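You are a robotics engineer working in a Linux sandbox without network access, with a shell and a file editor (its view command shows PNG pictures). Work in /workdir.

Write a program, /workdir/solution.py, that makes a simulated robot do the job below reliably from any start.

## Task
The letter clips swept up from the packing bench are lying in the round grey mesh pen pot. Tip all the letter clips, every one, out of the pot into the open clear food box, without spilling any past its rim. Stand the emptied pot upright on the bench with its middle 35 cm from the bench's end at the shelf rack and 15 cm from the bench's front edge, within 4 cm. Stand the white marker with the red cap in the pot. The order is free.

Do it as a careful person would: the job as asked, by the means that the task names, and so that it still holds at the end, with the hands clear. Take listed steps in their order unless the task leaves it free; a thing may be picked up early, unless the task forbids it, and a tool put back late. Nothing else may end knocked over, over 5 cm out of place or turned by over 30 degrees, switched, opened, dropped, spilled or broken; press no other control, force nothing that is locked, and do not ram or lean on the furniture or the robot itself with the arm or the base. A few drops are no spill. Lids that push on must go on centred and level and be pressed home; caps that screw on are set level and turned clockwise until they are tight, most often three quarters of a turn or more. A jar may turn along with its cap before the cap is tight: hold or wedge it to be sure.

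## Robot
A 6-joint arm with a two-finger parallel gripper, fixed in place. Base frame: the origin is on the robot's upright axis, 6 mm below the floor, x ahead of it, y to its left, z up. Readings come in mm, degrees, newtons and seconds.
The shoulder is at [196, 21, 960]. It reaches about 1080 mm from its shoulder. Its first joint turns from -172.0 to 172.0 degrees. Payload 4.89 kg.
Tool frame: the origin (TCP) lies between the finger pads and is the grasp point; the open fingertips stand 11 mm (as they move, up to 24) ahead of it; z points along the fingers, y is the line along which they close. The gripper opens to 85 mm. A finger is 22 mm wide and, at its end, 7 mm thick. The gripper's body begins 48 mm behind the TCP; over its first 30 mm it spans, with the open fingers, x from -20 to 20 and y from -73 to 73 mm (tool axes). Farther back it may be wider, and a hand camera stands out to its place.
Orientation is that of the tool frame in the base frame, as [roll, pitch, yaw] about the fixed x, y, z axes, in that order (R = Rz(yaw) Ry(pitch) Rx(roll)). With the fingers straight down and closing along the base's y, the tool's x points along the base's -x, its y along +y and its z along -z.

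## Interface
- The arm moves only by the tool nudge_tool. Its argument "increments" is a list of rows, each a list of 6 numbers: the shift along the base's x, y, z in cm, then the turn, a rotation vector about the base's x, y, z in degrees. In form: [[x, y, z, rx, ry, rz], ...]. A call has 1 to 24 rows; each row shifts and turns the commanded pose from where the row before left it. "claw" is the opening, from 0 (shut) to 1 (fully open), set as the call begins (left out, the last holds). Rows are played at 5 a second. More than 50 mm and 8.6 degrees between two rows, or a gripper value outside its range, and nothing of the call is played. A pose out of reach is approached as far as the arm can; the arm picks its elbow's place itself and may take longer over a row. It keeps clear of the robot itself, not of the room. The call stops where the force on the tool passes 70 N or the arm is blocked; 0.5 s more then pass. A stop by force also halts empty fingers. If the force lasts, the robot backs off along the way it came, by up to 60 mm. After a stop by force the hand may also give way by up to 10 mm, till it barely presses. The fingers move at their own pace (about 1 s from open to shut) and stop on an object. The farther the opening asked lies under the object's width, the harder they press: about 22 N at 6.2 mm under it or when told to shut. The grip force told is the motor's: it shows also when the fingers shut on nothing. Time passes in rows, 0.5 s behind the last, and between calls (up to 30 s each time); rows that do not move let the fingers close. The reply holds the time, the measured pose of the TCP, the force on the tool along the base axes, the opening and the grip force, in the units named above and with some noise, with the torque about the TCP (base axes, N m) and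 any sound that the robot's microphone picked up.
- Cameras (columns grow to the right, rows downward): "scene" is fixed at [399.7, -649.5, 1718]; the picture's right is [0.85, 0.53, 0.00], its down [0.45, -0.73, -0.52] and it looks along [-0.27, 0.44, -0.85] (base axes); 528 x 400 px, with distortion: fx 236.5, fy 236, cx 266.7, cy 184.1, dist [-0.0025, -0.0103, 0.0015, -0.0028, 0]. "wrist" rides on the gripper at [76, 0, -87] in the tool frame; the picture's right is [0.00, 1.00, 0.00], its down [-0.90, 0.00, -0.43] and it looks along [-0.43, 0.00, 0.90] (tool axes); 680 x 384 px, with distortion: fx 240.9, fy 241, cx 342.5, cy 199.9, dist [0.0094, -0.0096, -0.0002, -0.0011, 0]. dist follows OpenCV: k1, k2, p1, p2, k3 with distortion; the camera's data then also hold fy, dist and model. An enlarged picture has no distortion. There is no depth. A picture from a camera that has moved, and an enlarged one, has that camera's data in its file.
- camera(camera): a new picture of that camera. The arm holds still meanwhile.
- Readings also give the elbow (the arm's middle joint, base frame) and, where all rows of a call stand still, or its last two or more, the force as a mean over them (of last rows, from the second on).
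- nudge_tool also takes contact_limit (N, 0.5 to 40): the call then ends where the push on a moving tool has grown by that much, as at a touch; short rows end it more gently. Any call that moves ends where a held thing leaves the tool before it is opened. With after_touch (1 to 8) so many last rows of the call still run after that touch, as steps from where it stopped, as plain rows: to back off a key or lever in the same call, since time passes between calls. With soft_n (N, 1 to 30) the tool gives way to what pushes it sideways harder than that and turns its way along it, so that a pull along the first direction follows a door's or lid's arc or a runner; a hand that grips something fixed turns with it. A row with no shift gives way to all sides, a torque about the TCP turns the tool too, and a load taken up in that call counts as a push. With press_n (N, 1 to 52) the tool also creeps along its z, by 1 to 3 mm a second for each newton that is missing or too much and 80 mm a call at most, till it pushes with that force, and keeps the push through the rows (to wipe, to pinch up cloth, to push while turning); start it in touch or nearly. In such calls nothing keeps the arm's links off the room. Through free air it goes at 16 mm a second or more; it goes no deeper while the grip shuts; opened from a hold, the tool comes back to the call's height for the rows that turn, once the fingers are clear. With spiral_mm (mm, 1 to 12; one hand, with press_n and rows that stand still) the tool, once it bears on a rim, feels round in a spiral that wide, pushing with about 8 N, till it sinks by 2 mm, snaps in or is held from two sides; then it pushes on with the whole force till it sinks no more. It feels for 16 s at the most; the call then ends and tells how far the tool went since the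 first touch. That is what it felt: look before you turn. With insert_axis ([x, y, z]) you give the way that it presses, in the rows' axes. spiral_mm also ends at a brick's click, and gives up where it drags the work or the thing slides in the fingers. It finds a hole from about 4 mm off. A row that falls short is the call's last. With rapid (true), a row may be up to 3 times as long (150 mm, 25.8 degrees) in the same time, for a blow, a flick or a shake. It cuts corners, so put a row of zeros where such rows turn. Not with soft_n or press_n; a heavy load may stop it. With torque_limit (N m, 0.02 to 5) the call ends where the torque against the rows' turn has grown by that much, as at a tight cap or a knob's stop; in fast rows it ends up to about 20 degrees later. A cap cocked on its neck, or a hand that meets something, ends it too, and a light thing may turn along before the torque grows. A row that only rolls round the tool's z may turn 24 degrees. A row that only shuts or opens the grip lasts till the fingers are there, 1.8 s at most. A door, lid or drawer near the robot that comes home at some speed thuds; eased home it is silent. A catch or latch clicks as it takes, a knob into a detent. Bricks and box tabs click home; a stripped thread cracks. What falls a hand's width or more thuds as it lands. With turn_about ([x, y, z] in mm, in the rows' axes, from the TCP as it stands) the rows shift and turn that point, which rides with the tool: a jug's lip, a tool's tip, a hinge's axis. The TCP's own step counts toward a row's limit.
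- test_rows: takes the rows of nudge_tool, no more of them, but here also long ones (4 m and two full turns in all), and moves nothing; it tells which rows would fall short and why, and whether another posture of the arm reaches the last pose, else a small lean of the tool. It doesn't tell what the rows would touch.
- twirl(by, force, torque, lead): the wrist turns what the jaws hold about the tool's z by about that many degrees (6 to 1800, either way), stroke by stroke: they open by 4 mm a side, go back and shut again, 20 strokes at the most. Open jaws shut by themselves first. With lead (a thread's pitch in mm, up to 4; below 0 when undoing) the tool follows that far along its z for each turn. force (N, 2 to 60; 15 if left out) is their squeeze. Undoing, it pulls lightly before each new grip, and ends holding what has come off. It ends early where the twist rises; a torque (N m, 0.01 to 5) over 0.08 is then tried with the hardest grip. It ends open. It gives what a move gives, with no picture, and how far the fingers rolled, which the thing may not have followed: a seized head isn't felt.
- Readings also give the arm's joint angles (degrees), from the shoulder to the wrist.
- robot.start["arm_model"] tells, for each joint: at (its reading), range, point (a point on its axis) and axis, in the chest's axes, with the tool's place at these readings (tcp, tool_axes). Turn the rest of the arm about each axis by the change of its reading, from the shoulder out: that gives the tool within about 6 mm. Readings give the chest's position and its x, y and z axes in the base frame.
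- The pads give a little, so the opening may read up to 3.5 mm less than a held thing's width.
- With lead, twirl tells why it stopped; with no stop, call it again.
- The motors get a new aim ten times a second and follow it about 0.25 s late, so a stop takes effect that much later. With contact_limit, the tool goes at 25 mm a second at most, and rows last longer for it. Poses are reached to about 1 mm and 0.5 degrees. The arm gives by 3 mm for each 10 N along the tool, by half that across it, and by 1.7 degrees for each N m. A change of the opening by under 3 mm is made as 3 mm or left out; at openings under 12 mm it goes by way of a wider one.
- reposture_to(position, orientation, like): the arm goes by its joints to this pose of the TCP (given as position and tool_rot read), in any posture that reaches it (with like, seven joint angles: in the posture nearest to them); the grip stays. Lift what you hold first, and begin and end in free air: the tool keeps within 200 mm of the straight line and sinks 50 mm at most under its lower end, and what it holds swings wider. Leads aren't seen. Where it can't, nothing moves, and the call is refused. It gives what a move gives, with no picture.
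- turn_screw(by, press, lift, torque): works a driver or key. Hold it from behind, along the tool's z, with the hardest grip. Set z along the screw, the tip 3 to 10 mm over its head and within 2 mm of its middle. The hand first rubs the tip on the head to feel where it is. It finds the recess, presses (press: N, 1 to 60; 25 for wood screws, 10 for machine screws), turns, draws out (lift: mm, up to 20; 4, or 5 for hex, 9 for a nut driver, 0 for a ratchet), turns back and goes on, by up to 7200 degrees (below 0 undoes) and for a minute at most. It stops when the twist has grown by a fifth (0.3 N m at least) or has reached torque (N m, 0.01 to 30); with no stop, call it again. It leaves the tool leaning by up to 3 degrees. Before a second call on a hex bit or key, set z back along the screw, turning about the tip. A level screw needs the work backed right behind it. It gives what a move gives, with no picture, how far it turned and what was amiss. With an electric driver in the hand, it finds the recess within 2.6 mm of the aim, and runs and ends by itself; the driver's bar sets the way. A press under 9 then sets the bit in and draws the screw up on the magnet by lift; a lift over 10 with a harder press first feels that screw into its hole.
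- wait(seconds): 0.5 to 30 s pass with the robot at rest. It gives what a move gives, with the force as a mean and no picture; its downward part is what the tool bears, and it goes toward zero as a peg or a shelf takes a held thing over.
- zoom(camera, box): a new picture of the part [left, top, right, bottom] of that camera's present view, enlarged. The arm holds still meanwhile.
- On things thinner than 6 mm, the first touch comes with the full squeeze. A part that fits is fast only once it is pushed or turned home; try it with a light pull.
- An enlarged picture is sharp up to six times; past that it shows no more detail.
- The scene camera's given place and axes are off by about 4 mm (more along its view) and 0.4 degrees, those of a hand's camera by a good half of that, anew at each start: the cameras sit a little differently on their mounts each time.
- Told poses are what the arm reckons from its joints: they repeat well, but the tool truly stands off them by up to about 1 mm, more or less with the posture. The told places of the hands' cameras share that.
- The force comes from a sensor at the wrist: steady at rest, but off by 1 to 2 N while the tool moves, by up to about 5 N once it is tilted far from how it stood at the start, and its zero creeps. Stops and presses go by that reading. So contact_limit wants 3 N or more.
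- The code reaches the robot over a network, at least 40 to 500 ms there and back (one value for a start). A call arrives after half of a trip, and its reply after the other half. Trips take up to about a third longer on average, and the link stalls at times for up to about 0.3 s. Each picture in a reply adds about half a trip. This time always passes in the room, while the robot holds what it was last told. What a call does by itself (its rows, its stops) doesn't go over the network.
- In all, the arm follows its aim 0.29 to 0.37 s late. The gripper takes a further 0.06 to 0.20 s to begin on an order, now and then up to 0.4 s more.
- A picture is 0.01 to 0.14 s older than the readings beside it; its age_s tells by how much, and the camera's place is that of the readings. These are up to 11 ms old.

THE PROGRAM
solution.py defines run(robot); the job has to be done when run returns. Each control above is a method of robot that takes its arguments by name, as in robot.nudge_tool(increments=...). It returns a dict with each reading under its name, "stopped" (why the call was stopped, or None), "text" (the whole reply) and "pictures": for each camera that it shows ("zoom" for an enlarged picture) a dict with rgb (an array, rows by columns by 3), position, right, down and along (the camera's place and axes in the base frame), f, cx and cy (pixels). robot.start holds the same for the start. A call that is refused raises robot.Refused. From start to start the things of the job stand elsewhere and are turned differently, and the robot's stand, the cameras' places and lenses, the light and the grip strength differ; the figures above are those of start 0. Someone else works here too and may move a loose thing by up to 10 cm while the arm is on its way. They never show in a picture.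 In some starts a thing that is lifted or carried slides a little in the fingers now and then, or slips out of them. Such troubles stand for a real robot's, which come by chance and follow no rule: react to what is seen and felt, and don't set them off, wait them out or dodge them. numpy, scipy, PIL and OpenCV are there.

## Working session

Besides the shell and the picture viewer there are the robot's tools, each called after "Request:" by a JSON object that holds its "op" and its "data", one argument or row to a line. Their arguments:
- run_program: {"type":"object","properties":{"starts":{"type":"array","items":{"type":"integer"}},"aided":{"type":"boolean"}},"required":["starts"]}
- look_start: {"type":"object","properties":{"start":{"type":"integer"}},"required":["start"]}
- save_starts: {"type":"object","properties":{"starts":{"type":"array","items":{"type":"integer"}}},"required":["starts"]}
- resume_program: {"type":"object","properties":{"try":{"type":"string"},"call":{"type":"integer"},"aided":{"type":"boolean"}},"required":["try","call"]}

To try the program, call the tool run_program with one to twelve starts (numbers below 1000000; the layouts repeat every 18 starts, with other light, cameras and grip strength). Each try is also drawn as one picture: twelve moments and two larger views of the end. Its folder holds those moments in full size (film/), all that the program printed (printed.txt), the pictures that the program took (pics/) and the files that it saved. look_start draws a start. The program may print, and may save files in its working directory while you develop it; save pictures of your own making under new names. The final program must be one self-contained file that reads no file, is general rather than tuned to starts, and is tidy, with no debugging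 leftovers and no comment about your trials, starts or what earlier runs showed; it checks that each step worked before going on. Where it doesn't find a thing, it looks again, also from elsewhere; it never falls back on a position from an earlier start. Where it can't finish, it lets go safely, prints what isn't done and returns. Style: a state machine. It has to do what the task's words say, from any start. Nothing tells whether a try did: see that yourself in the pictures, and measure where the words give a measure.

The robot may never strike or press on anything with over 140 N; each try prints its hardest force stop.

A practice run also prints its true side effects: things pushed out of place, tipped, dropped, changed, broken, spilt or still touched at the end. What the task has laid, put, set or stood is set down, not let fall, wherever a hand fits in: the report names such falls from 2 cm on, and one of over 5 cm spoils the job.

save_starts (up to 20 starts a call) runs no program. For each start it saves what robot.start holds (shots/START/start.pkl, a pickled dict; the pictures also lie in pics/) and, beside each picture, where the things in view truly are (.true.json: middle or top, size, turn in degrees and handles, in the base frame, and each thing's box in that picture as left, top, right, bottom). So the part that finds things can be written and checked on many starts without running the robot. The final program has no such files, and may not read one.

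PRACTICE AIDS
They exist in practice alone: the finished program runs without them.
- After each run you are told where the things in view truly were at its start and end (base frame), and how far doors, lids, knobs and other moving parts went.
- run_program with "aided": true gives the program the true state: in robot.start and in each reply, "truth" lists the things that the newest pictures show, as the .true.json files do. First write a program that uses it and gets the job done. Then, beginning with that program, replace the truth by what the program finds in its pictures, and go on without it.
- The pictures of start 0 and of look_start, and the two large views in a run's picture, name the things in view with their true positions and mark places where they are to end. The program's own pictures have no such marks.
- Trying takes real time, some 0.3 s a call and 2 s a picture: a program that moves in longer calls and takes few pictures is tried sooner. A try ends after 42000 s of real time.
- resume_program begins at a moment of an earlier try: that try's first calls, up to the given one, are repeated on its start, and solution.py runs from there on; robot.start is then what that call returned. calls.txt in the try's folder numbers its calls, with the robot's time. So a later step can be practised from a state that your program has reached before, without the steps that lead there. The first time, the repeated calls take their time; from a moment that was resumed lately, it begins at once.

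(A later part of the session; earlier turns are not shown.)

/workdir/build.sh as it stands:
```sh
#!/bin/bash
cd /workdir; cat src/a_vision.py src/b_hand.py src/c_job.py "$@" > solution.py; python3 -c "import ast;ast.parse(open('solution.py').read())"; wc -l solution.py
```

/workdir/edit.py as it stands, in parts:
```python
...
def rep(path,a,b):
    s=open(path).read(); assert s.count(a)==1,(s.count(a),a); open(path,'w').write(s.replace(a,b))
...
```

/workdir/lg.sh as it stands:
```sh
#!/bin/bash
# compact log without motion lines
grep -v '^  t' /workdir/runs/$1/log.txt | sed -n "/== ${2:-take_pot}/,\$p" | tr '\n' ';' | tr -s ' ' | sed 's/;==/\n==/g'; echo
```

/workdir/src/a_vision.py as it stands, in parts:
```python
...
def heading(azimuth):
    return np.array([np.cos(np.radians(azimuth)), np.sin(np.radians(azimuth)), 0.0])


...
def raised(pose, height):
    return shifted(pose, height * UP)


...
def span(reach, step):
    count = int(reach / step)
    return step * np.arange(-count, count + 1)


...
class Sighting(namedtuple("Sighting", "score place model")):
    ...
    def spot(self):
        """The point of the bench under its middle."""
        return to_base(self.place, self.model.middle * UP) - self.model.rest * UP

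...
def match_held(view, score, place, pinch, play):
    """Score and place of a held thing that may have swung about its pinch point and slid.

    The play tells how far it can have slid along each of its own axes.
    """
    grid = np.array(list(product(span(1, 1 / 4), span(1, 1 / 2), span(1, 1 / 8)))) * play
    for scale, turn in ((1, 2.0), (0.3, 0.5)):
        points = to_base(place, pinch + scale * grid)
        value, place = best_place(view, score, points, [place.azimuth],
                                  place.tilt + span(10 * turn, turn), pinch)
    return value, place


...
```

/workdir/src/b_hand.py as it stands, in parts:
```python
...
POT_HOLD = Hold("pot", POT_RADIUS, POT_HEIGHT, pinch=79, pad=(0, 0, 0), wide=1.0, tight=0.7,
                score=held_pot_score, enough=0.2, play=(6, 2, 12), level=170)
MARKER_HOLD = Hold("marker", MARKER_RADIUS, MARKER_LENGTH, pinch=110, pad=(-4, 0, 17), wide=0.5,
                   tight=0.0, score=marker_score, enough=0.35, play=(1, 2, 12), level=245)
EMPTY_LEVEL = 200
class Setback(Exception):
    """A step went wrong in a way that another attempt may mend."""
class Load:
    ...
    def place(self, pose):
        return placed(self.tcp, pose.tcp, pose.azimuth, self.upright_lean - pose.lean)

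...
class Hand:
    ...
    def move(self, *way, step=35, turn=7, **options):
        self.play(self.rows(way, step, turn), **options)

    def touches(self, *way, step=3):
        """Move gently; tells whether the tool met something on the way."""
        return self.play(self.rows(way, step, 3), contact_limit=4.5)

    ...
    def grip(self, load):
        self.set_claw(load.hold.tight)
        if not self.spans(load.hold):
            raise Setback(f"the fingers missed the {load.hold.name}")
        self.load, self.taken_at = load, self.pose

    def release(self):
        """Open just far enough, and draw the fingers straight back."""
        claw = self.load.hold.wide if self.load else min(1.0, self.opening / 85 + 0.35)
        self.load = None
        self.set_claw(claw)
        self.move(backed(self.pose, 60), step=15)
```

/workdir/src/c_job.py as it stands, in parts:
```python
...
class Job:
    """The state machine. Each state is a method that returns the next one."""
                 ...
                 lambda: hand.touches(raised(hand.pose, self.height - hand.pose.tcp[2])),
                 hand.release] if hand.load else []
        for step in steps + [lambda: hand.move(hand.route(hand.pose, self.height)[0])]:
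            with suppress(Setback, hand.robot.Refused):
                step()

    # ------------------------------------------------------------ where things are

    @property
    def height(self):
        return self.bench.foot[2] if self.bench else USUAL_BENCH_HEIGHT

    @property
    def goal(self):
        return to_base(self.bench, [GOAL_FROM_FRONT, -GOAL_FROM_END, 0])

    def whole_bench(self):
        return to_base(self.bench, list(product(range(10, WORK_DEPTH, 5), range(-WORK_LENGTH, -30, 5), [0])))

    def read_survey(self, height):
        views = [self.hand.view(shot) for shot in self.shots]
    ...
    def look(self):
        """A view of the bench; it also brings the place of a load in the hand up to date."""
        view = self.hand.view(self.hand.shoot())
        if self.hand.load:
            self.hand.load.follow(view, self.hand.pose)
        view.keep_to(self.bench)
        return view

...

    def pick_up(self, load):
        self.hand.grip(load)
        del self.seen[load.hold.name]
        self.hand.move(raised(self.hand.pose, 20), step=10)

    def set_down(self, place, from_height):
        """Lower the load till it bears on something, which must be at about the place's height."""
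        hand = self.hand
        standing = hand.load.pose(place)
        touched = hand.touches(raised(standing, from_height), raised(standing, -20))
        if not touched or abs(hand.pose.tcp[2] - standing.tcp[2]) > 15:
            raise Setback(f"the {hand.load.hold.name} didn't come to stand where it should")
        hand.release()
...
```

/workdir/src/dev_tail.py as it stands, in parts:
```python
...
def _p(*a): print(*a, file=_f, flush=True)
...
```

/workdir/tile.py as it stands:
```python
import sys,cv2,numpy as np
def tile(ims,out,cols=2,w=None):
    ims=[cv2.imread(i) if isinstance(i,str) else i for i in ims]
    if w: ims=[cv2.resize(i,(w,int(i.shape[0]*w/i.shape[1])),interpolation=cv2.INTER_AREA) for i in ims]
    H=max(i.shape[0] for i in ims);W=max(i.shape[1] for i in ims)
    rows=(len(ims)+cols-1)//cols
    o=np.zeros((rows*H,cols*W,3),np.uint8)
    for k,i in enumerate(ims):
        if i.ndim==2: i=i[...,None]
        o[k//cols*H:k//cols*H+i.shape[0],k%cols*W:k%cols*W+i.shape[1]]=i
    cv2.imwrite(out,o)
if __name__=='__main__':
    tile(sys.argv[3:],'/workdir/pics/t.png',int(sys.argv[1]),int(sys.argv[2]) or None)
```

View /workdir/runs/014_start10/film.png

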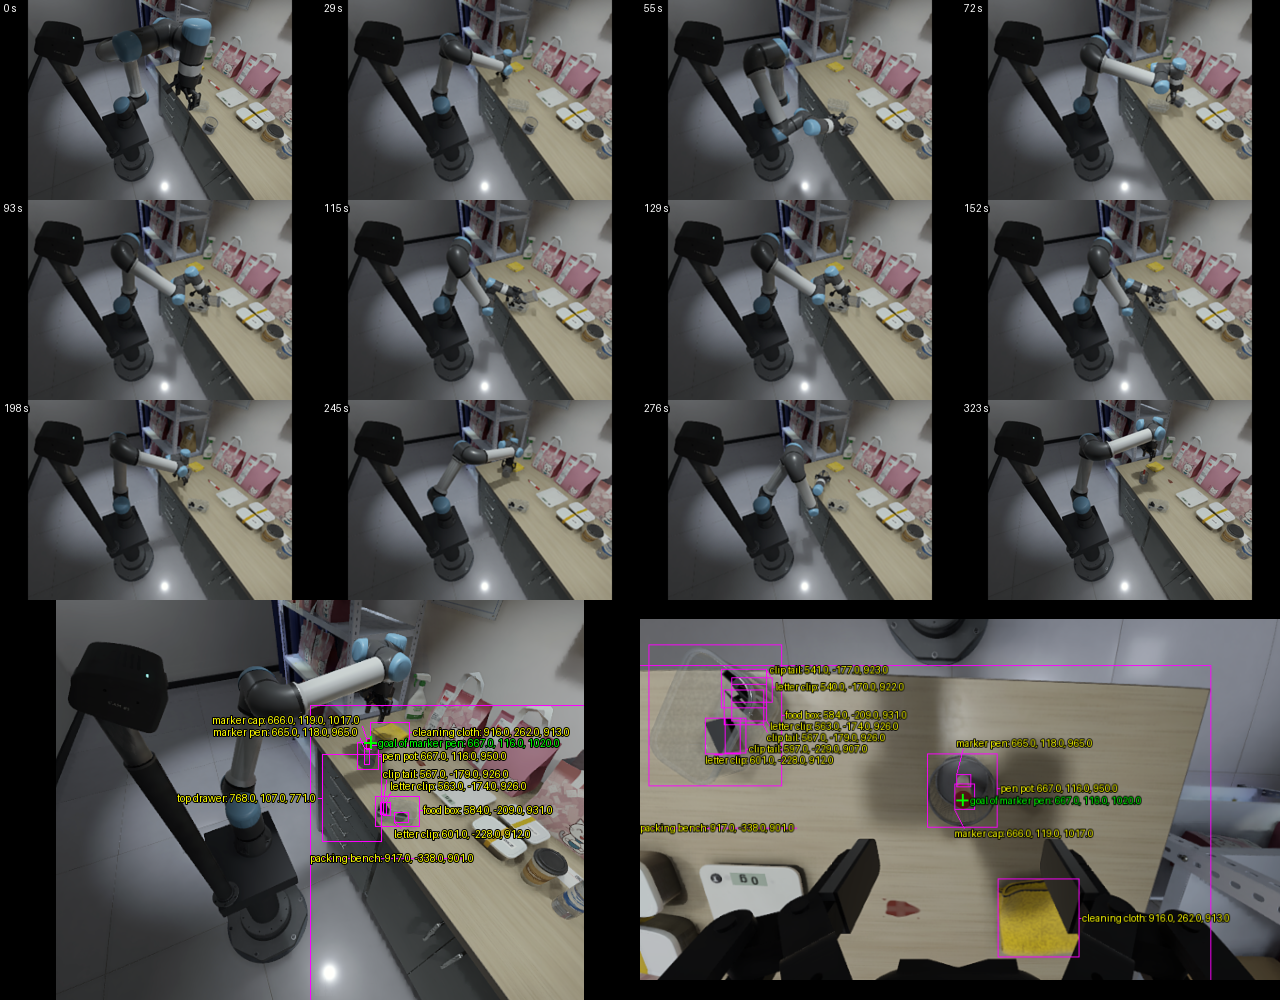

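```bash
cd /workdir && cat > src/dev_move.py <<'EOF'


# ---- dev: pretend that things were moved after the first close look
_done = set(); _rng = None
_ofind = Job.find
def _find(s, name, view):
    global _rng
    r = _ofind(s, name, view)
    if _rng is None: _rng = np.random.default_rng(int(abs(r.spot[0] * 100)))
    key = (name, s.hand.load is not None and s.hand.load.hold.name)
    if key not in _done and _sys._getframe(1).f_code.co_name in ('take_pot', 'pour', 'take_marker', 'stand_marker'):
        _done.add(key)
        d = _rng.uniform(25, 100) * heading(_rng.uniform(0, 360))
        _p('   FAKE MOVE', name, d)
        r = s.seen[name] = r._replace(place=r.place._replace(foot=r.place.foot + d))
    return r
Job.find = _find
EOF
./build.sh src/dev_tail.py src/dev_move.py
```

```text
994 solution.py
```

Request:
{"op": "run_program", "data": {
  "starts": [1]
}}

```text
start 1: the program ran to its end; ended at 169 s after 82 calls; force stops 0; side effects: none; picture: runs/015_start1/film.png
truly, at the start (base frame, mm): pen pot middle [694.0, -364.0, 964.0], turned 90.0 degrees; food box middle [699.0, -177.0, 945.0], turned -64.0 degrees; letter clip middle [692.0, -364.0, 950.0], turned 90.0 degrees; packing bench top [906.0, -334.0, 915.0], turned -92.0 degrees; marker pen middle [884.0, -53.0, 924.0], turned -2.0 degrees
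truly, at the end (base frame, mm): pen pot middle [653.0, 123.0, 964.0], turned 169.0 degrees; food box middle [699.0, -176.0, 945.0], turned -65.0 degrees; letter clip middle [726.0, -197.0, 925.0], turned -148.0 degrees; letter clip middle [707.0, -155.0, 934.0], turned -148.0 degrees; letter clip middle [680.0, -134.0, 925.0], turned -148.0 degrees; packing bench top [906.0, -334.0, 915.0], turned -92.0 degrees; marker pen middle [884.0, -53.0, 924.0], turned -2.0 degrees; clip tail middle [706.0, -154.0, 940.0], turned to -0.0 degrees (shut 0.0, open 22.0); marker cap middle [883.0, -105.0, 924.0], turned -2.0 degrees; clip tail middle [723.0, -194.0, 930.0], turned to -0.0 degrees (shut 0.0, open 22.0); clip tail middle [678.0, -131.0, 930.0], turned to -0.0 degrees (shut 0.0, open 22.0); kitchen scale middle [909.0, -244.0, 924.0], turned -92.0 degrees; kitchen scale tare button middle [821.0, -297.0, 934.0], slid to -0.0 (shut 0.0, open 2.0); order slip middle [1123.0, -141.0, 1051.0], its own corners [[1096.0, -118.0, 941.0], [1086.0, -174.0, 941.0], [1163.0, -164.0, 1156.0], [1167.0, -107.0, 1156.0]], 40% lying open; taped box of rice middle [828.0, -462.0, 940.0], turned -89.0 degrees; top drawer middle [754.0, 110.0, 785.0], slid to 0.0 (shut 0.0, open 475.0)
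truly, parts that move: clip tail turns from 0 (shut) to 22 (open) degrees: -0 at the start, -0 to -0 on the way, -0 at the end; top drawer slides from 0 (shut) to 475 (open) mm: 0 at the start, 0 to 0 on the way, 0 at the end; second drawer slides from 0 (shut) to 475 (open) mm: 0 at the start, 0 to 0 on the way, 0 at the end; kitchen scale tare button slides from 0 (shut) to 2 (open) mm: -0 at the start, -0 to -0 on the way, -0 at the end; clip tail turns from 0 (shut) to 22 (open) degrees: -0 at the start, -0 to -0 on the way, -0 at the end; clip tail turns from 0 (shut) to 22 (open) degrees: -0 at the start, -0 to -0 on the way, -0 at the end; clip tail turns from 0 (shut) to 22 (open) degrees: -0 at the start, -0 to -0 on the way, -0 at the end
Setback in take_pot: the pot has moved
Setback in pour: the box has moved
Setback in pour: the box has moved
Setback in place_pot: the pot slipped out of the fingers
Giving up: the arm can't reach where it has to go
Not done: standing the marker in the pot
goal [656.9 123.7 914.5]
```

```bash
cd /workdir && ./lg.sh 015_start1; tail -25 runs/015_start1/log.txt; tail -12 runs/015_start1/calls.txt
```

```text
== take_pot; pic 4; match pot 0.77 [ 693.1 -365.3 914.5] az0; FAKE MOVE pot [-42.3 34.5 0. ]; pic 5; match pot 0.56 [ 695.1 -365.8 914.5] az0; match pot 0.56 [ 695.1 -365.8 914.5] az0
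== recover
== take_pot; pic 6; match pot 0.77 [ 693.1 -365.4 914.5] az0; pic 7; match pot 0.62 [ 695.1 -365.8 914.5] az0; confirm pot . -> [ 2. -0.5 0. ]
== pour; pic 8; follow 0.25 [ 4.6 0.3 93.5] 58.0; match box 0.56 [ 697.9 -178.1 914.5] az116; FAKE MOVE box [-36.6 -30.3 0. ]
== recover
== pour; pic 9; follow 0.29 [ -1.4 0.7 100.8] 58.5; match box 0.53 [ 697.5 -178.8 914.5] az116
== recover
== pour; pic 10; follow 0.29 [ -1.8 0.4 101.9] 58.0; match box 0.58 [ 698.1 -177.8 914.5] az117; pic 11; follow 0.29 [ -1.2 0.4 102. ] 55.5; match box 0.48 [ 698.1 -177.2 914.5] az116; confirm box . -> [0. 0.5 0. ]; pic 12; solid_area 0; pic 13; follow 0.29 [ -1.8 1.1 101.9] 57.5; solid_area 0; solid_area 0
== place_pot; free_spot 62.00 28.00 -> [656.9 123.7 914.5]
== recover
== take_pot; pic 14; match pot 0.15 [906.9 168.2 914.5] az0; match lying_pot 0.37 [748.7 160.7 914.5] az41; pic 15; match pot 0.14 [776.7 183.3 914.5] az0; match lying_pot 0.48 [748.3 158.7 914.5] az41; pic 16; match lying_pot 0.33 [746.9 160.7 914.5] az43; confirm pot . -> [-0.5 1. 0. ]
== place_pot; free_spot 62.00 28.00 -> [656.9 123.7 914.5]; pic 17; follow 0.29 [-6.3 1.3 78. ] 79.0; pic 18; match pot 0.72 [653.9 121.3 914.5] az0
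== take_marker; pic 19; match marker 0.74 [880.6 -60.8 914.5] az89; FAKE MOVE marker [ 51.2 -72.8 0. ]
== let_go;
   pic 16
     match lying_pot 0.33 [746.9 160.7 914.5] az43
   confirm pot . -> [-0.5  1.   0. ]
  t140.9 [770.6 179.5 954.5] 41 -15 w 85.1 F [0.8, 0.4, 0.4]  
  t143.2 [770.6 179.5 954.8] 41 -15 w 79.4 F [0.6, 0.6, 1.5]  
  t144.4 [770.6 179.6 974.2] 41 -15 w 79.4 F [0.6, 0.9, -1.1]  
== place_pot
   free_spot 62.00 28.00 -> [656.9 123.7 914.5]
  t148.1 [ 672.7  139.4 1011.4] 46 25 w 79.4 F [-0.8, -1.1, -0.1]  
  t151.1 [ 656.2  124.7 1008.8] 46 75 w 79.4 F [-0.4, -1.9, -0.5]  
   pic 17
     follow 0.29 [-6.3  1.3 78. ] 79.0
  t154.7 [651.6 119.7 993.6] 46 79 w 79.4 F [0.3, -2.0, 0.1] stopped in row 10: the force on the tool changed by as much as was asked; the commanded po 
  t156.8 [651.6 119.7 993.6] 46 79 w 85.1 F [0.5, -2.0, 0.2]  
  t158.6 [ 610.2   78.1 1005.3] 45 79 w 85.1 F [0.5, -2.6, 0.1]  
   pic 18
     match pot 0.72 [653.9 121.3 914.5] az0
== take_marker
  t164.6 [ 795.4 -107.  1114.5] 90 10 w 85.1 F [-1.3, -0.4, 0.2]  
  t166.1 [ 835.  -112.2 1044.5] 90 10 w 85.1 F [-0.5, -0.5, 0.5]  
   pic 19
     match marker 0.74 [880.6 -60.8 914.5] az89
   FAKE MOVE marker [ 51.2 -72.8   0. ]
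== let_go
  t168.7 [ 794.7 -106.9 1114.1] 90 10 w 85.1 F [0.1, -0.8, 0.0]  
71 151.3 s camera
72 154.7 s nudge_tool
73 156.8 s nudge_tool
74 158.6 s nudge_tool
75 158.8 s camera
76 164.6 s nudge_tool
77 166.1 s nudge_tool
78 166.2 s camera
79 166.8 s test_rows
80 167.0 s test_rows
81 167.2 s test_rows
82 168.7 s nudge_tool
```

```bash
cd /workdir && sed -n '/pic 7/,/pic 14/p' runs/015_start1/log.txt | cut -c1-190; ls runs/015_start1; cat sh.py
```

```text
   pic 7
     match pot 0.62 [ 695.1 -365.8  914.5] az0
   confirm pot . -> [ 2.  -0.5  0. ]
  t71.6 [ 694.9 -366.1  993.1] 7 60 w 85.1 F [0.1, 0.4, -0.7]  
  t73.8 [ 694.7 -366.   993.3] 7 60 w 79.0 F [-0.2, 0.7, 1.1]  
  t75.3 [ 694.6 -366.3 1013.6] 7 60 w 79.0 F [0.8, 0.3, 1.3]  
== pour
  t81.1 [ 739.4 -292.1 1113.6] 96 1 w 78.7 F [-0.1, -0.5, -1.1]  
  t82.9 [ 749.1 -275.2 1120.2] 116 0 w 78.7 F [-0.3, -0.3, -1.6]  
   pic 8
     follow 0.25 [ 4.6  0.3 93.5] 58.0
     match box 0.56 [ 697.9 -178.1  914.5] az116
   FAKE MOVE box [-36.6 -30.3   0. ]
== recover
== pour
  t88.9 [ 703.6 -295.5 1124.2] 117 -2 w 78.7 F [1.0, 0.0, -1.5]  
   pic 9
     follow 0.29 [ -1.4   0.7 100.8] 58.5
     match box 0.53 [ 697.5 -178.8  914.5] az116
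== recover
== pour
  t95.0 [ 738.3 -261.9 1132.2] 116 -1 w 78.3 F [-0.5, 0.1, -1.2]  
   pic 10
     follow 0.29 [ -1.8   0.4 101.9] 58.0
     match box 0.58 [ 698.1 -177.8  914.5] az117
  t97.6 [ 731.  -244.9 1069. ] 117 -7 w 78.3 F [0.2, 0.5, -1.1]  
   pic 11
     follow 0.29 [ -1.2   0.4 102. ] 55.5
     match box 0.48 [ 698.1 -177.2  914.5] az116
   confirm box . -> [0.  0.5 0. ]
  t100.4 [ 715.3 -212.8 1029.6] 116 -32 w 78.3 F [1.4, 2.2, -1.6]  
  t105.1 [ 703.8 -189.9 1036.3] 117 -68 w 78.3 F [4.2, 4.8, -3.7]  
   pic 12
     solid_area 0
  t108.9 [ 737.7 -262.8 1132.3] 116 -1 w 78.3 F [-0.2, 0.2, -1.4]  
   pic 13
     follow 0.29 [ -1.8   1.1 101.9] 57.5
     solid_area 0
     solid_area 0
== place_pot
   free_spot 62.00 28.00 -> [656.9 123.7 914.5]
  t114.5 [ 683.5  153.2 1026.6] 46 8 w 59.3 F [-0.3, -0.9, 1.0] stopped in row 18: the held thing left the tool; the commanded pose is now the measured on 
== recover
  t119.4 [ 683.6  153.  1026.7] 46 8 w 85.1 F [-0.6, -0.6, 0.9]  
  t121.1 [ 677.9  147.3 1086.1] 46 8 w 85.1 F [-0.5, 0.2, -0.5]  
== take_pot
  t124.9 [ 619.6  150.  1208.2] 120 10 w 85.1 F [-0.3, -0.7, 0.4]  
   pic 14
calls.txt
film
film.png
log.txt
pics
printed.txt
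shots.pkl
solution.py
import pickle,sys,cv2,numpy as np
from tile import tile
def shots(d): return pickle.load(open(f'/workdir/runs/{d}/shots.pkl','rb'))
if __name__=='__main__':
    L=shots(sys.argv[1]); tile([np.uint8(255*(L[int(i)]['shot'][0]['rgb'][...,::-1]/255.)**0.8) for i in sys.argv[2:]],'pics/t.png',2)
```

```bash
cd /workdir && grep -H follow runs/012*/log.txt runs/013*/log.txt runs/011*/log.txt runs/008*/log.txt| awk '{printf "%s ", $0; if (0) print ""} END {print ""}' | sed 's/runs\///g; s/\/log.txt: *follow//g' | tr -s ' ' | sed 's/\(0[01][0-9]_start[0-9]*\)/\n\1/g' | awk '{k=$1; $1=""; a[k]=a[k] " |" $0} END {for (k in a) print k a[k]}' | sort
```

```text
 |
008_start10 | 0.36 [ 0.4 -0.3 77.1] 58.0 | 0.33 [-0.1 -0.3 77.5] 58.0 | 0.36 [ 1. -0.3 79.1] 55.0 | 0.38 [ 1.5 -0.3 78.2] 55.0 | 0.36 [ 1. -0.6 79.1] 55.0 | 0.38 [ 0.6 -0.6 80. ] 55.0 | 0.38 [ 1. -0.6 79.6] 55.0 | 0.36 [ 1. -0.6 79.1] 55.0 | 0.38 [ 1.5 -0.6 78.7] 55.0 | 0.38 [ 1. -0.3 79.1] 55.0 | 0.36 [ 0.7 -0.6 79.8] 53.5 | 0.38 [ 0.3 -0.3 80.2] 51.5 | 0.38 [-0.7 -0.6 81.1] 52.0 | 0.36 [ 2.4 -0.3 78.3] 50.5 | 0.37 [ 2. -0.3 79.2] 51.0
008_start3 | 0.26 [-2.7 0.3 78.7] 59.5 | 0.28 [-2.9 -0. 79.2] 60.5 | 0.28 [-2. 0.3 77.9] 61.0 | 0.33 [-3. -0.1 78.9] 61.0 | 0.31 [-2.7 -0.3 79. ] 61.0 | 0.57 [ 15.6 0.3 117.1] -50.5 | 0.53 [ 16.6 0.6 117. ] -52.5
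011_start10 | 0.37 [ 3.6 -0.6 93.3] 55.5 | 0.37 [-0.2 -0.3 97.8] 56.5 | 0.38 [ 0.8 -0.6 96.4] 56.0 | 0.29 [-0.7 -1.9 98.4] 56.0 | 0.54 [ 15.4 -0.3 115.4] -50.0 | 0.52 [ 14.9 0.4 116.9] -52.0
012_start13 | 0.30 [ 3.8 -0. 76.4] 55.5 | 0.29 [ 4.6 -0. 75.4] 55.0 | 0.30 [ 4.7 -0. 75.5] 55.5 | 0.29 [ 1.7 -0. 78.5] 57.5 | 0.57 [ 17. -0. 115.] -52.0 | 0.53 [ 18.1 -0.3 118. ] -52.0
012_start14 | 0.34 [-0.4 -0.3 79. ] 60.5 | 0.30 [-0.4 -0.3 79. ] 60.5 | 0.36 [-0.9 -0.3 79. ] 59.0 | 0.30 [ 1. -0.3 78.1] 55.0 | 0.57 [ 16.2 0.3 115.4] -52.0 | 0.46 [ 17.6 -1.3 116.3] -52.5
012_start15 | 0.33 [-1.2 0. 79.5] 60.5 | 0.30 [ 0.1 -0.3 77.7] 60.5 | 0.35 [-0.3 -0. 78.6] 60.5 | 0.35 [ 0.1 0.3 78.2] 60.5 | 0.55 [ 16.9 -0.6 115.6] -53.0 | 0.48 [ 17.5 0.1 117.1] -53.0
012_start16 | 0.30 [ 1.8 0.3 77.4] 55.0 | 0.27 [ 2.1 -0. 76.6] 56.5 | 0.32 [ 5.5 0.7 77. ] 54.5 | 0.29 [ 7.2 0.4 76. ] 51.5 | 0.54 [ 16.9 0.6 120.5] -51.5 | 0.57 [ 18.2 -1.4 120.5] -51.5
012_start18 | 0.31 [-0. -0.3 78. ] 59.5 | 0.27 [ 0.6 -0.6 77.4] 60.0 | 0.33 [-0. 0.1 78. ] 59.5 | 0.32 [ 0.2 -0.2 77.4] 60.5 | 0.56 [ 16.3 -0.6 115.8] -52.0 | 0.52 [ 16.5 -0.3 117.3] -52.0
012_start19 | 0.24 [ 1.5 0.3 78.1] 57.5 | 0.24 [ 1.4 -0.4 78.3] 58.5 | 0.24 [ 2.3 0.2 76.9] 57.5 | 0.31 [-3.4 0.2 80.7] 61.5 | 0.56 [ 16.8 -0.6 115.3] -52.5 | 0.49 [ 16.9 0.4 117.2] -52.5
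012_start20 | 0.26 [ 0.2 -0.3 78.4] 60.5 | 0.23 [ 0.2 -0.3 78. ] 60.5 | 0.28 [ 1. -0. 77.5] 59.5 | 0.28 [ 0.8 -0.3 77.3] 60.5 | 0.54 [ 15.8 -0. 116.1] -51.0 | 0.50 [ 16.8 -1.3 117.1] -52.5
012_start22 | 0.26 [-0.6 -0. 78.1] 60.0 | 0.22 [-0.6 0.7 78.4] 61.0 | 0.29 [-3.5 0.4 80.8] 61.5 | 0.32 [-0.2 -0.3 78. ] 60.5 | 0.58 [ 17.2 -0.4 115.6] -53.0 | 0.51 [ 17.1 -1.4 120.5] -51.5
012_start23 | 0.26 [-3. -0.3 80.4] 61.5 | 0.26 [-0.5 0. 79.4] 60.0 | 0.28 [ 1.1 0. 77.2] 59.5 | 0.28 [-0.6 0.3 79.7] 60.0 | 0.57 [ 16.9 0. 116.9] -52.0 | 0.50 [ 16.4 -0.7 120.5] -50.5
012_start24 | 0.28 [ 3.1 0.6 92.6] 58.0 | 0.32 [ -3.8 0.3 100.2] 61.0 | 0.31 [-3. 0.3 99.9] 60.0 | 0.32 [-2. 1. 99.] 59.5 | 0.57 [ 16.8 0.6 120.7] -51.0 | 0.55 [ 18. -0.8 120.7] -51.0
012_start25 | 0.34 [ 1.9 0.4 76.7] 56.5 | 0.30 [ 1.4 0. 77.6] 56.0 | 0.36 [ 0.4 0.3 78.9] 52.5 | 0.35 [ 2.8 0.3 74.9] 52.0 | 0.58 [ 16.8 -0.3 115.7] -52.5 | 0.56 [ 18.1 -0.3 120.2] -52.5
013_start17 | 0.34 [-3.5 -0.6 81.3] 61.5 | 0.32 [ 2.4 0.1 75.7] 59.0 | 0.34 [-2.6 -0.2 80.1] 61.0 | 0.31 [-3.2 0.1 80.7] 60.5 | 0.57 [ 16.7 0. 114.1] -53.0 | 0.47 [ 17.4 -1.3 115.9] -53.5
```

```bash
cd /workdir && for d in 008_start10 011_start10 012_start24 012_start13 012_start14 012_start16 012_start23 012_start25 013_start17; do echo $d; grep -B2 -A1 -m1 '== pour' runs/$d/log.txt | grep '^  t' | cut -c1-100; done; sed -n '/== take_marker/,/== stand_marker/p' runs/012_start23/log.txt | grep -v match | cut -c1-150 | head -30
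```

```text
008_start10
  t60.6 [ 538.7 -390.1  980. ] -1 60 w 79.2 F [-0.4, -1.5, 1.4]  
  t61.7 [ 538.9 -390.1  999.7] -1 60 w 79.2 F [0.9, -1.5, -1.4]  
  t67.3 [ 616.7 -318.7 1092.8] 87 2 w 79.2 F [0.0, -0.1, -1.4]  
011_start10
  t63.3 [ 539.2 -390.9  979.2] -1 60 w 79.2 F [0.1, -1.9, 1.7]  
  t64.5 [ 539.5 -390.8  999.4] -1 60 w 79.6 F [0.4, -1.8, 0.3]  
  t70.1 [ 616.8 -319.5 1092.1] 87 2 w 79.2 F [-0.3, 0.0, -1.8]  
012_start24
  t68.4 [ 554.6 -350.5  996.2] 2 60 w 78.5 F [-0.9, -0.1, 1.6]  
  t69.9 [ 554.3 -350.3 1016.1] 2 60 w 77.9 F [-0.9, -0.3, -0.7]  
  t76.0 [ 594.7 -253.8 1099.2] 92 4 w 77.9 F [-0.2, 0.4, -1.5]  
012_start13
  t63.8 [ 681.1 -460.6  991.1] 1 60 w 79.6 F [-2.0, -2.0, 1.4]  
  t64.9 [ 681.4 -460.6 1010.8] 1 60 w 79.6 F [-1.5, -1.4, -0.6]  
  t70.4 [ 706.3 -251.8 1102.1] 90 3 w 79.6 F [-0.2, 0.3, -1.3]  
012_start14
  t64.5 [ 681.3 -185.5  987.7] 20 60 w 78.9 F [-1.1, -1.1, 1.1]  
  t65.6 [ 681.4 -185.2 1007. ] 20 60 w 78.9 F [-0.6, -1.5, -1.1]  
  t71.3 [ 691.9  -94.1 1098.9] 107 2 w 78.9 F [0.4, -0.2, -1.7]  
012_start16
  t69.8 [ 614.3 -335.4  985. ] 6 60 w 79.6 F [-4.0, 4.1, 2.7]  
  t71.1 [ 614.9 -335.4 1004.5] 6 60 w 79.6 F [-3.6, 4.0, -0.2]  
  t76.9 [ 663.4 -180.4 1090.1] 97 4 w 79.2 F [0.0, -0.4, -1.5]  
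012_start23
  t68.0 [ 551.1 -118.4  987.8] 23 60 w 79.6 F [-0.7, -0.4, 0.1]  
  t69.3 [ 551.1 -118.3 1007.7] 23 60 w 79.6 F [-0.6, -0.6, -0.8]  
  t75.3 [ 680.2  -64.4 1100.6] 113 2 w 79.2 F [-0.7, 1.5, -1.4]  
012_start25
  t67.3 [ 615.5 -380.7  981.3] 3 60 w 79.6 F [-0.7, 0.0, 1.6]  
  t68.5 [ 615.7 -380.6 1001. ] 3 60 w 79.6 F [0.2, 0.0, -1.7]  
  t74.3 [ 667.9 -206.8 1085.2] 92 3 w 79.6 F [0.1, -1.0, -1.2]  
013_start17
  t66.7 [ 566.8 -411.1  979.2] -1 60 w 79.6 F [-2.8, 1.1, 1.7]  
  t67.9 [ 566.9 -411.5  999.2] -1 60 w 79.6 F [-2.1, 1.2, -0.6]  
  t73.5 [ 600.6 -290.9 1089. ] 88 2 w 79.6 F [0.3, 0.3, -1.5]  
== take_marker
  t118.8 [ 829.  -100.9 1039.5] 89 10 w 85.3 F [-0.3, 0.4, 0.9]  
   pic 12
  t121.7 [870.7 -89.8 964.8] 89 35 w 42.2 F [-1.0, 1.3, 0.6]  
   pic 13
   confirm marker . -> [1.5 0.5 0. ]
  t125.8 [872.4 -89.  934.3] 89 35 w 42.2 F [-1.5, -0.1, 1.7] stopped in row 13: the force on the tool changed by as much as was asked; the commanded 
  t126.8 [872.2 -88.9 938.2] 89 35 w 42.2 F [-1.5, 0.6, 1.0]  
  t129.4 [872.  -88.9 938. ] 89 35 w 20.7 F [-1.3, -0.3, 0.3]  
  t130.9 [872.4 -89.1 958.4] 89 35 w 0.0 F [-1.0, 0.2, 0.7] stopped in row 2: the held thing left the tool; the commanded pose is now the measured one
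== recover
  t135.7 [872.4 -89.1 958.3] 89 35 w 29.9 F [-1.0, 0.3, 0.5]  
  t137.4 [ 871.7 -123.7 1007.7] 89 35 w 29.9 F [-0.6, 0.3, -0.2]  
== take_marker
  t140.3 [ 719.6  -80.1 1207.7] 90 10 w 85.3 F [-0.8, 0.5, -0.1]  
   pic 14
  t144.6 [ 827.5 -101.4 1040.2] 88 10 w 85.3 F [-0.5, 0.9, 0.2]  
   pic 15
  t147.3 [869.8 -91.6 965.6] 88 35 w 43.2 F [-1.3, 1.0, 0.7]  
   pic 16
   confirm marker . -> [0.5 0.  0. ]
  t151.4 [869.2 -91.5 934. ] 88 35 w 42.8 F [-0.5, -0.3, 0.7] stopped in row 12: the force on the tool changed by as much as was asked; the commanded 
  t152.4 [869.3 -91.5 938.3] 88 35 w 43.2 F [-1.0, 0.0, 0.1]  
  t154.9 [869.4 -91.6 938.4] 88 35 w 20.7 F [-0.9, -0.5, 1.5]  
  t156.2 [869.2 -91.4 958. ] 88 35 w 20.7 F [-0.7, -0.5, -0.2]  
== stand_marker
```

```bash
cd /workdir && cat edit.py && python3 - <<'EOF'
from edit import *
rep(V, '''    @property
    def sure(self):
        return self.score >= self.model.enough

''', '')
rep(V, "span(1, 1 / 2), span(1, 1 / 8))))", "span(1, 1 / 2), span(1, 1 / 14))))")
rep(H, "play=(6, 2, 12)", "play=(6, 2, 21)")
rep(H, "play=(1, 2, 12)", "play=(1, 2, 21)")
rep(J, '''    def pick_up(self, load):
        self.hand.grip(load)
        del self.seen[load.hold.name]
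        self.hand.move(raised(self.hand.pose, 20), step=10)
''', '''    def pick_up(self, load):
        """Grip and lift a thing; one that has slid to the fingers' edge is put back for a new grip."""
        hand, name, gripped = self.hand, load.hold.name, load.tcp[2]
        hand.grip(load)
        hand.move(raised(hand.pose, 20), step=10)
        self.look()
        if load.tcp[2] > gripped + 10:
            hand.touches(hand.taken_at)
            hand.release()
            raise Setback(f"the {name} slid in the fingers")
        del self.seen[name]
''')
EOF
./build.sh src/dev_tail.py
```

```text
import re
def swap(path,name,new):
    """replace a top-level def or a method by name"""
    s=open(path).read()
    m=re.search(r'^( *)def '+name+r'\(',s,re.M); ind=m.group(1)
    e=re.compile(r'\n\n+(?= {0,%d}\S)'%len(ind)).search(s,m.start())
    end=e.start() if e else len(s.rstrip())
    open(path,'w').write(s[:m.start()]+new.strip('\n')+s[end:])
def rep(path,a,b):
    s=open(path).read(); assert s.count(a)==1,(s.count(a),a); open(path,'w').write(s.replace(a,b))
V='/workdir/src/a_vision.py'; H='/workdir/src/b_hand.py'; J='/workdir/src/c_job.py'
980 solution.py
```

Request:
{"op": "run_program", "data": {
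  "starts": [24]
}}

```text
start 24: the program ran to its end; ended at 169 s after 67 calls; force stops 0; side effects: none; picture: runs/016_start24/film.png
truly, at the start (base frame, mm): pen pot middle [554.0, -349.0, 966.0], turned 143.0 degrees; food box middle [696.0, -159.0, 947.0], turned 99.0 degrees; letter clip middle [553.0, -351.0, 927.0], turned 143.0 degrees; letter clip middle [553.0, -351.0, 940.0], turned 143.0 degrees; letter clip middle [553.0, -351.0, 952.0], turned 143.0 degrees; packing bench top [923.0, -386.0, 917.0], turned -93.0 degrees; marker pen middle [907.0, -104.0, 926.0], turned -3.0 degrees; clip tail middle [555.0, -348.0, 958.0], turned to -0.0 degrees (shut 0.0, open 22.0)
truly, at the end (base frame, mm): pen pot middle [686.0, 78.0, 966.0], turned 109.0 degrees; food box middle [696.0, -160.0, 947.0], turned 99.0 degrees; letter clip middle [690.0, -147.0, 928.0], turned 3.0 degrees; letter clip middle [718.0, -190.0, 935.0], turned 3.0 degrees; letter clip middle [694.0, -198.0, 927.0], turned 8.0 degrees; packing bench top [923.0, -386.0, 917.0], turned -93.0 degrees; marker pen middle [685.0, 78.0, 981.0], turned 64.0 degrees; marker cap middle [685.0, 79.0, 1033.0], turned 64.0 degrees; clip tail middle [690.0, -143.0, 923.0], turned to -0.0 degrees (shut 0.0, open 22.0); clip tail middle [721.0, -193.0, 939.0], turned to -0.0 degrees (shut 0.0, open 22.0); clip tail middle [694.0, -202.0, 932.0], turned to -0.0 degrees (shut 0.0, open 22.0); cleaning cloth middle [934.0, 214.0, 929.0], its own corners [[859.0, 286.0, 920.0], [855.0, 272.0, 926.0], [847.0, 274.0, 932.0], [868.0, 286.0, 938.0]], 28% lying open; top drawer middle [783.0, 62.0, 787.0], slid to 0.0 (shut 0.0, open 475.0)
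truly, parts that move: clip tail turns from 0 (shut) to 22 (open) degrees: -0 at the start, -0 to -0 on the way, -0 at the end; top drawer slides from 0 (shut) to 475 (open) mm: 0 at the start, 0 to 0 on the way, 0 at the end; second drawer slides from 0 (shut) to 475 (open) mm: 0 at the start, 0 to 0 on the way, 0 at the end; kitchen scale tare button slides from 0 (shut) to 2 (open) mm: -0 at the start, -0 to -0 on the way, -0 at the end; clip tail turns from 0 (shut) to 22 (open) degrees: -0 at the start, -0 to -0 on the way, -0 at the end; clip tail turns from 0 (shut) to 22 (open) degrees: -0 at the start, -0 to -0 on the way, -0 at the end; clip tail turns from 0 (shut) to 22 (open) degrees: -0 at the start, -0 to -0 on the way, -0 at the end
The job is done.
goal [687.5  77.1 917.6]
```

```bash
cd /workdir && ./lg.sh 016_start24; grep -B5 -A4 -m1 '== pour' runs/016_start24/log.txt | cut -c1-120; python3 sh.py 016_start24 6 7
```

```text
== take_pot; pic 4; match pot 0.65 [ 554. -350.3 917.6] az0; pic 5; match pot 0.63 [ 554.6 -350.3 917.6] az0; confirm pot . -> [0.5 0. 0. ]; pic 6; follow 0.34 [-0.9 0.4 77.9] 60.5
== pour; pic 7; follow 0.24 [-3. 0.7 79.6] 60.5; match box 0.57 [ 695.9 -159.6 917.6] az98; pic 8; follow 0.26 [-3.4 0.4 80.5] 60.5; match box 0.43 [ 694.9 -161.6 917.6] az98; confirm box . -> [-0.5 -2. 0. ]; pic 9; solid_area 0; pic 10; follow 0.26 [-2.5 0.4 79.1] 60.5; solid_area 0; solid_area 0
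== place_pot; free_spot 62.00 28.00 -> [687.5 77.1 917.6]; pic 11; follow 0.33 [-2.2 1. 78.9] 60.0; pic 12; match pot 0.72 [687.1 76.7 917.6] az0
== take_marker; pic 13; match marker 0.71 [ 905.2 -112.1 917.6] az87; pic 14; match marker 0.71 [ 906.2 -112.1 917.6] az87; confirm marker . -> [1. 0. 0.]; pic 15; follow 0.65 [ 17.1 -0.7 119.8] -52.5
== stand_marker; pic 16; follow 0.58 [ 16.1 0.3 121.1] -49.5; match pot 0.56 [688.1 77.1 917.6] az0; pic 17; follow 0.58 [ 17. -0.4 119.8] -52.5; match pot 0.49 [689.1 77.1 917.6] az0; confirm pot . -> [1.5 0. 0. ]
== inspect; pic 18; match pot 0.47 [686.7 78.1 917.6] az0; match marker 0.17 [754.7 82.1 917.6] az6; solid_area 257;
  t59.8 [ 554.6 -350.4  996.1] 3 60 w 84.8 F [-0.8, -0.4, 0.2]  
  t62.0 [ 554.4 -350.3  996.2] 3 60 w 78.5 F [-1.1, -0.4, 0.6]  
  t63.5 [ 554.5 -350.3 1015.8] 3 60 w 78.5 F [-0.7, -0.7, -1.7]  
   pic 6
     follow 0.34 [-0.9  0.4 77.9] 60.5
== pour
  t71.0 [ 595.1 -252.8 1099.3] 92 3 w 77.9 F [-0.3, 0.0, -1.5]  
  t76.8 [ 669.8  -72.9 1121.3] 257 1 w 77.9 F [0.1, -0.1, -1.5]  
  t78.8 [ 678.7  -50.3 1123.6] 278 0 w 77.9 F [-0.2, -0.2, -1.7]  
   pic 7
```

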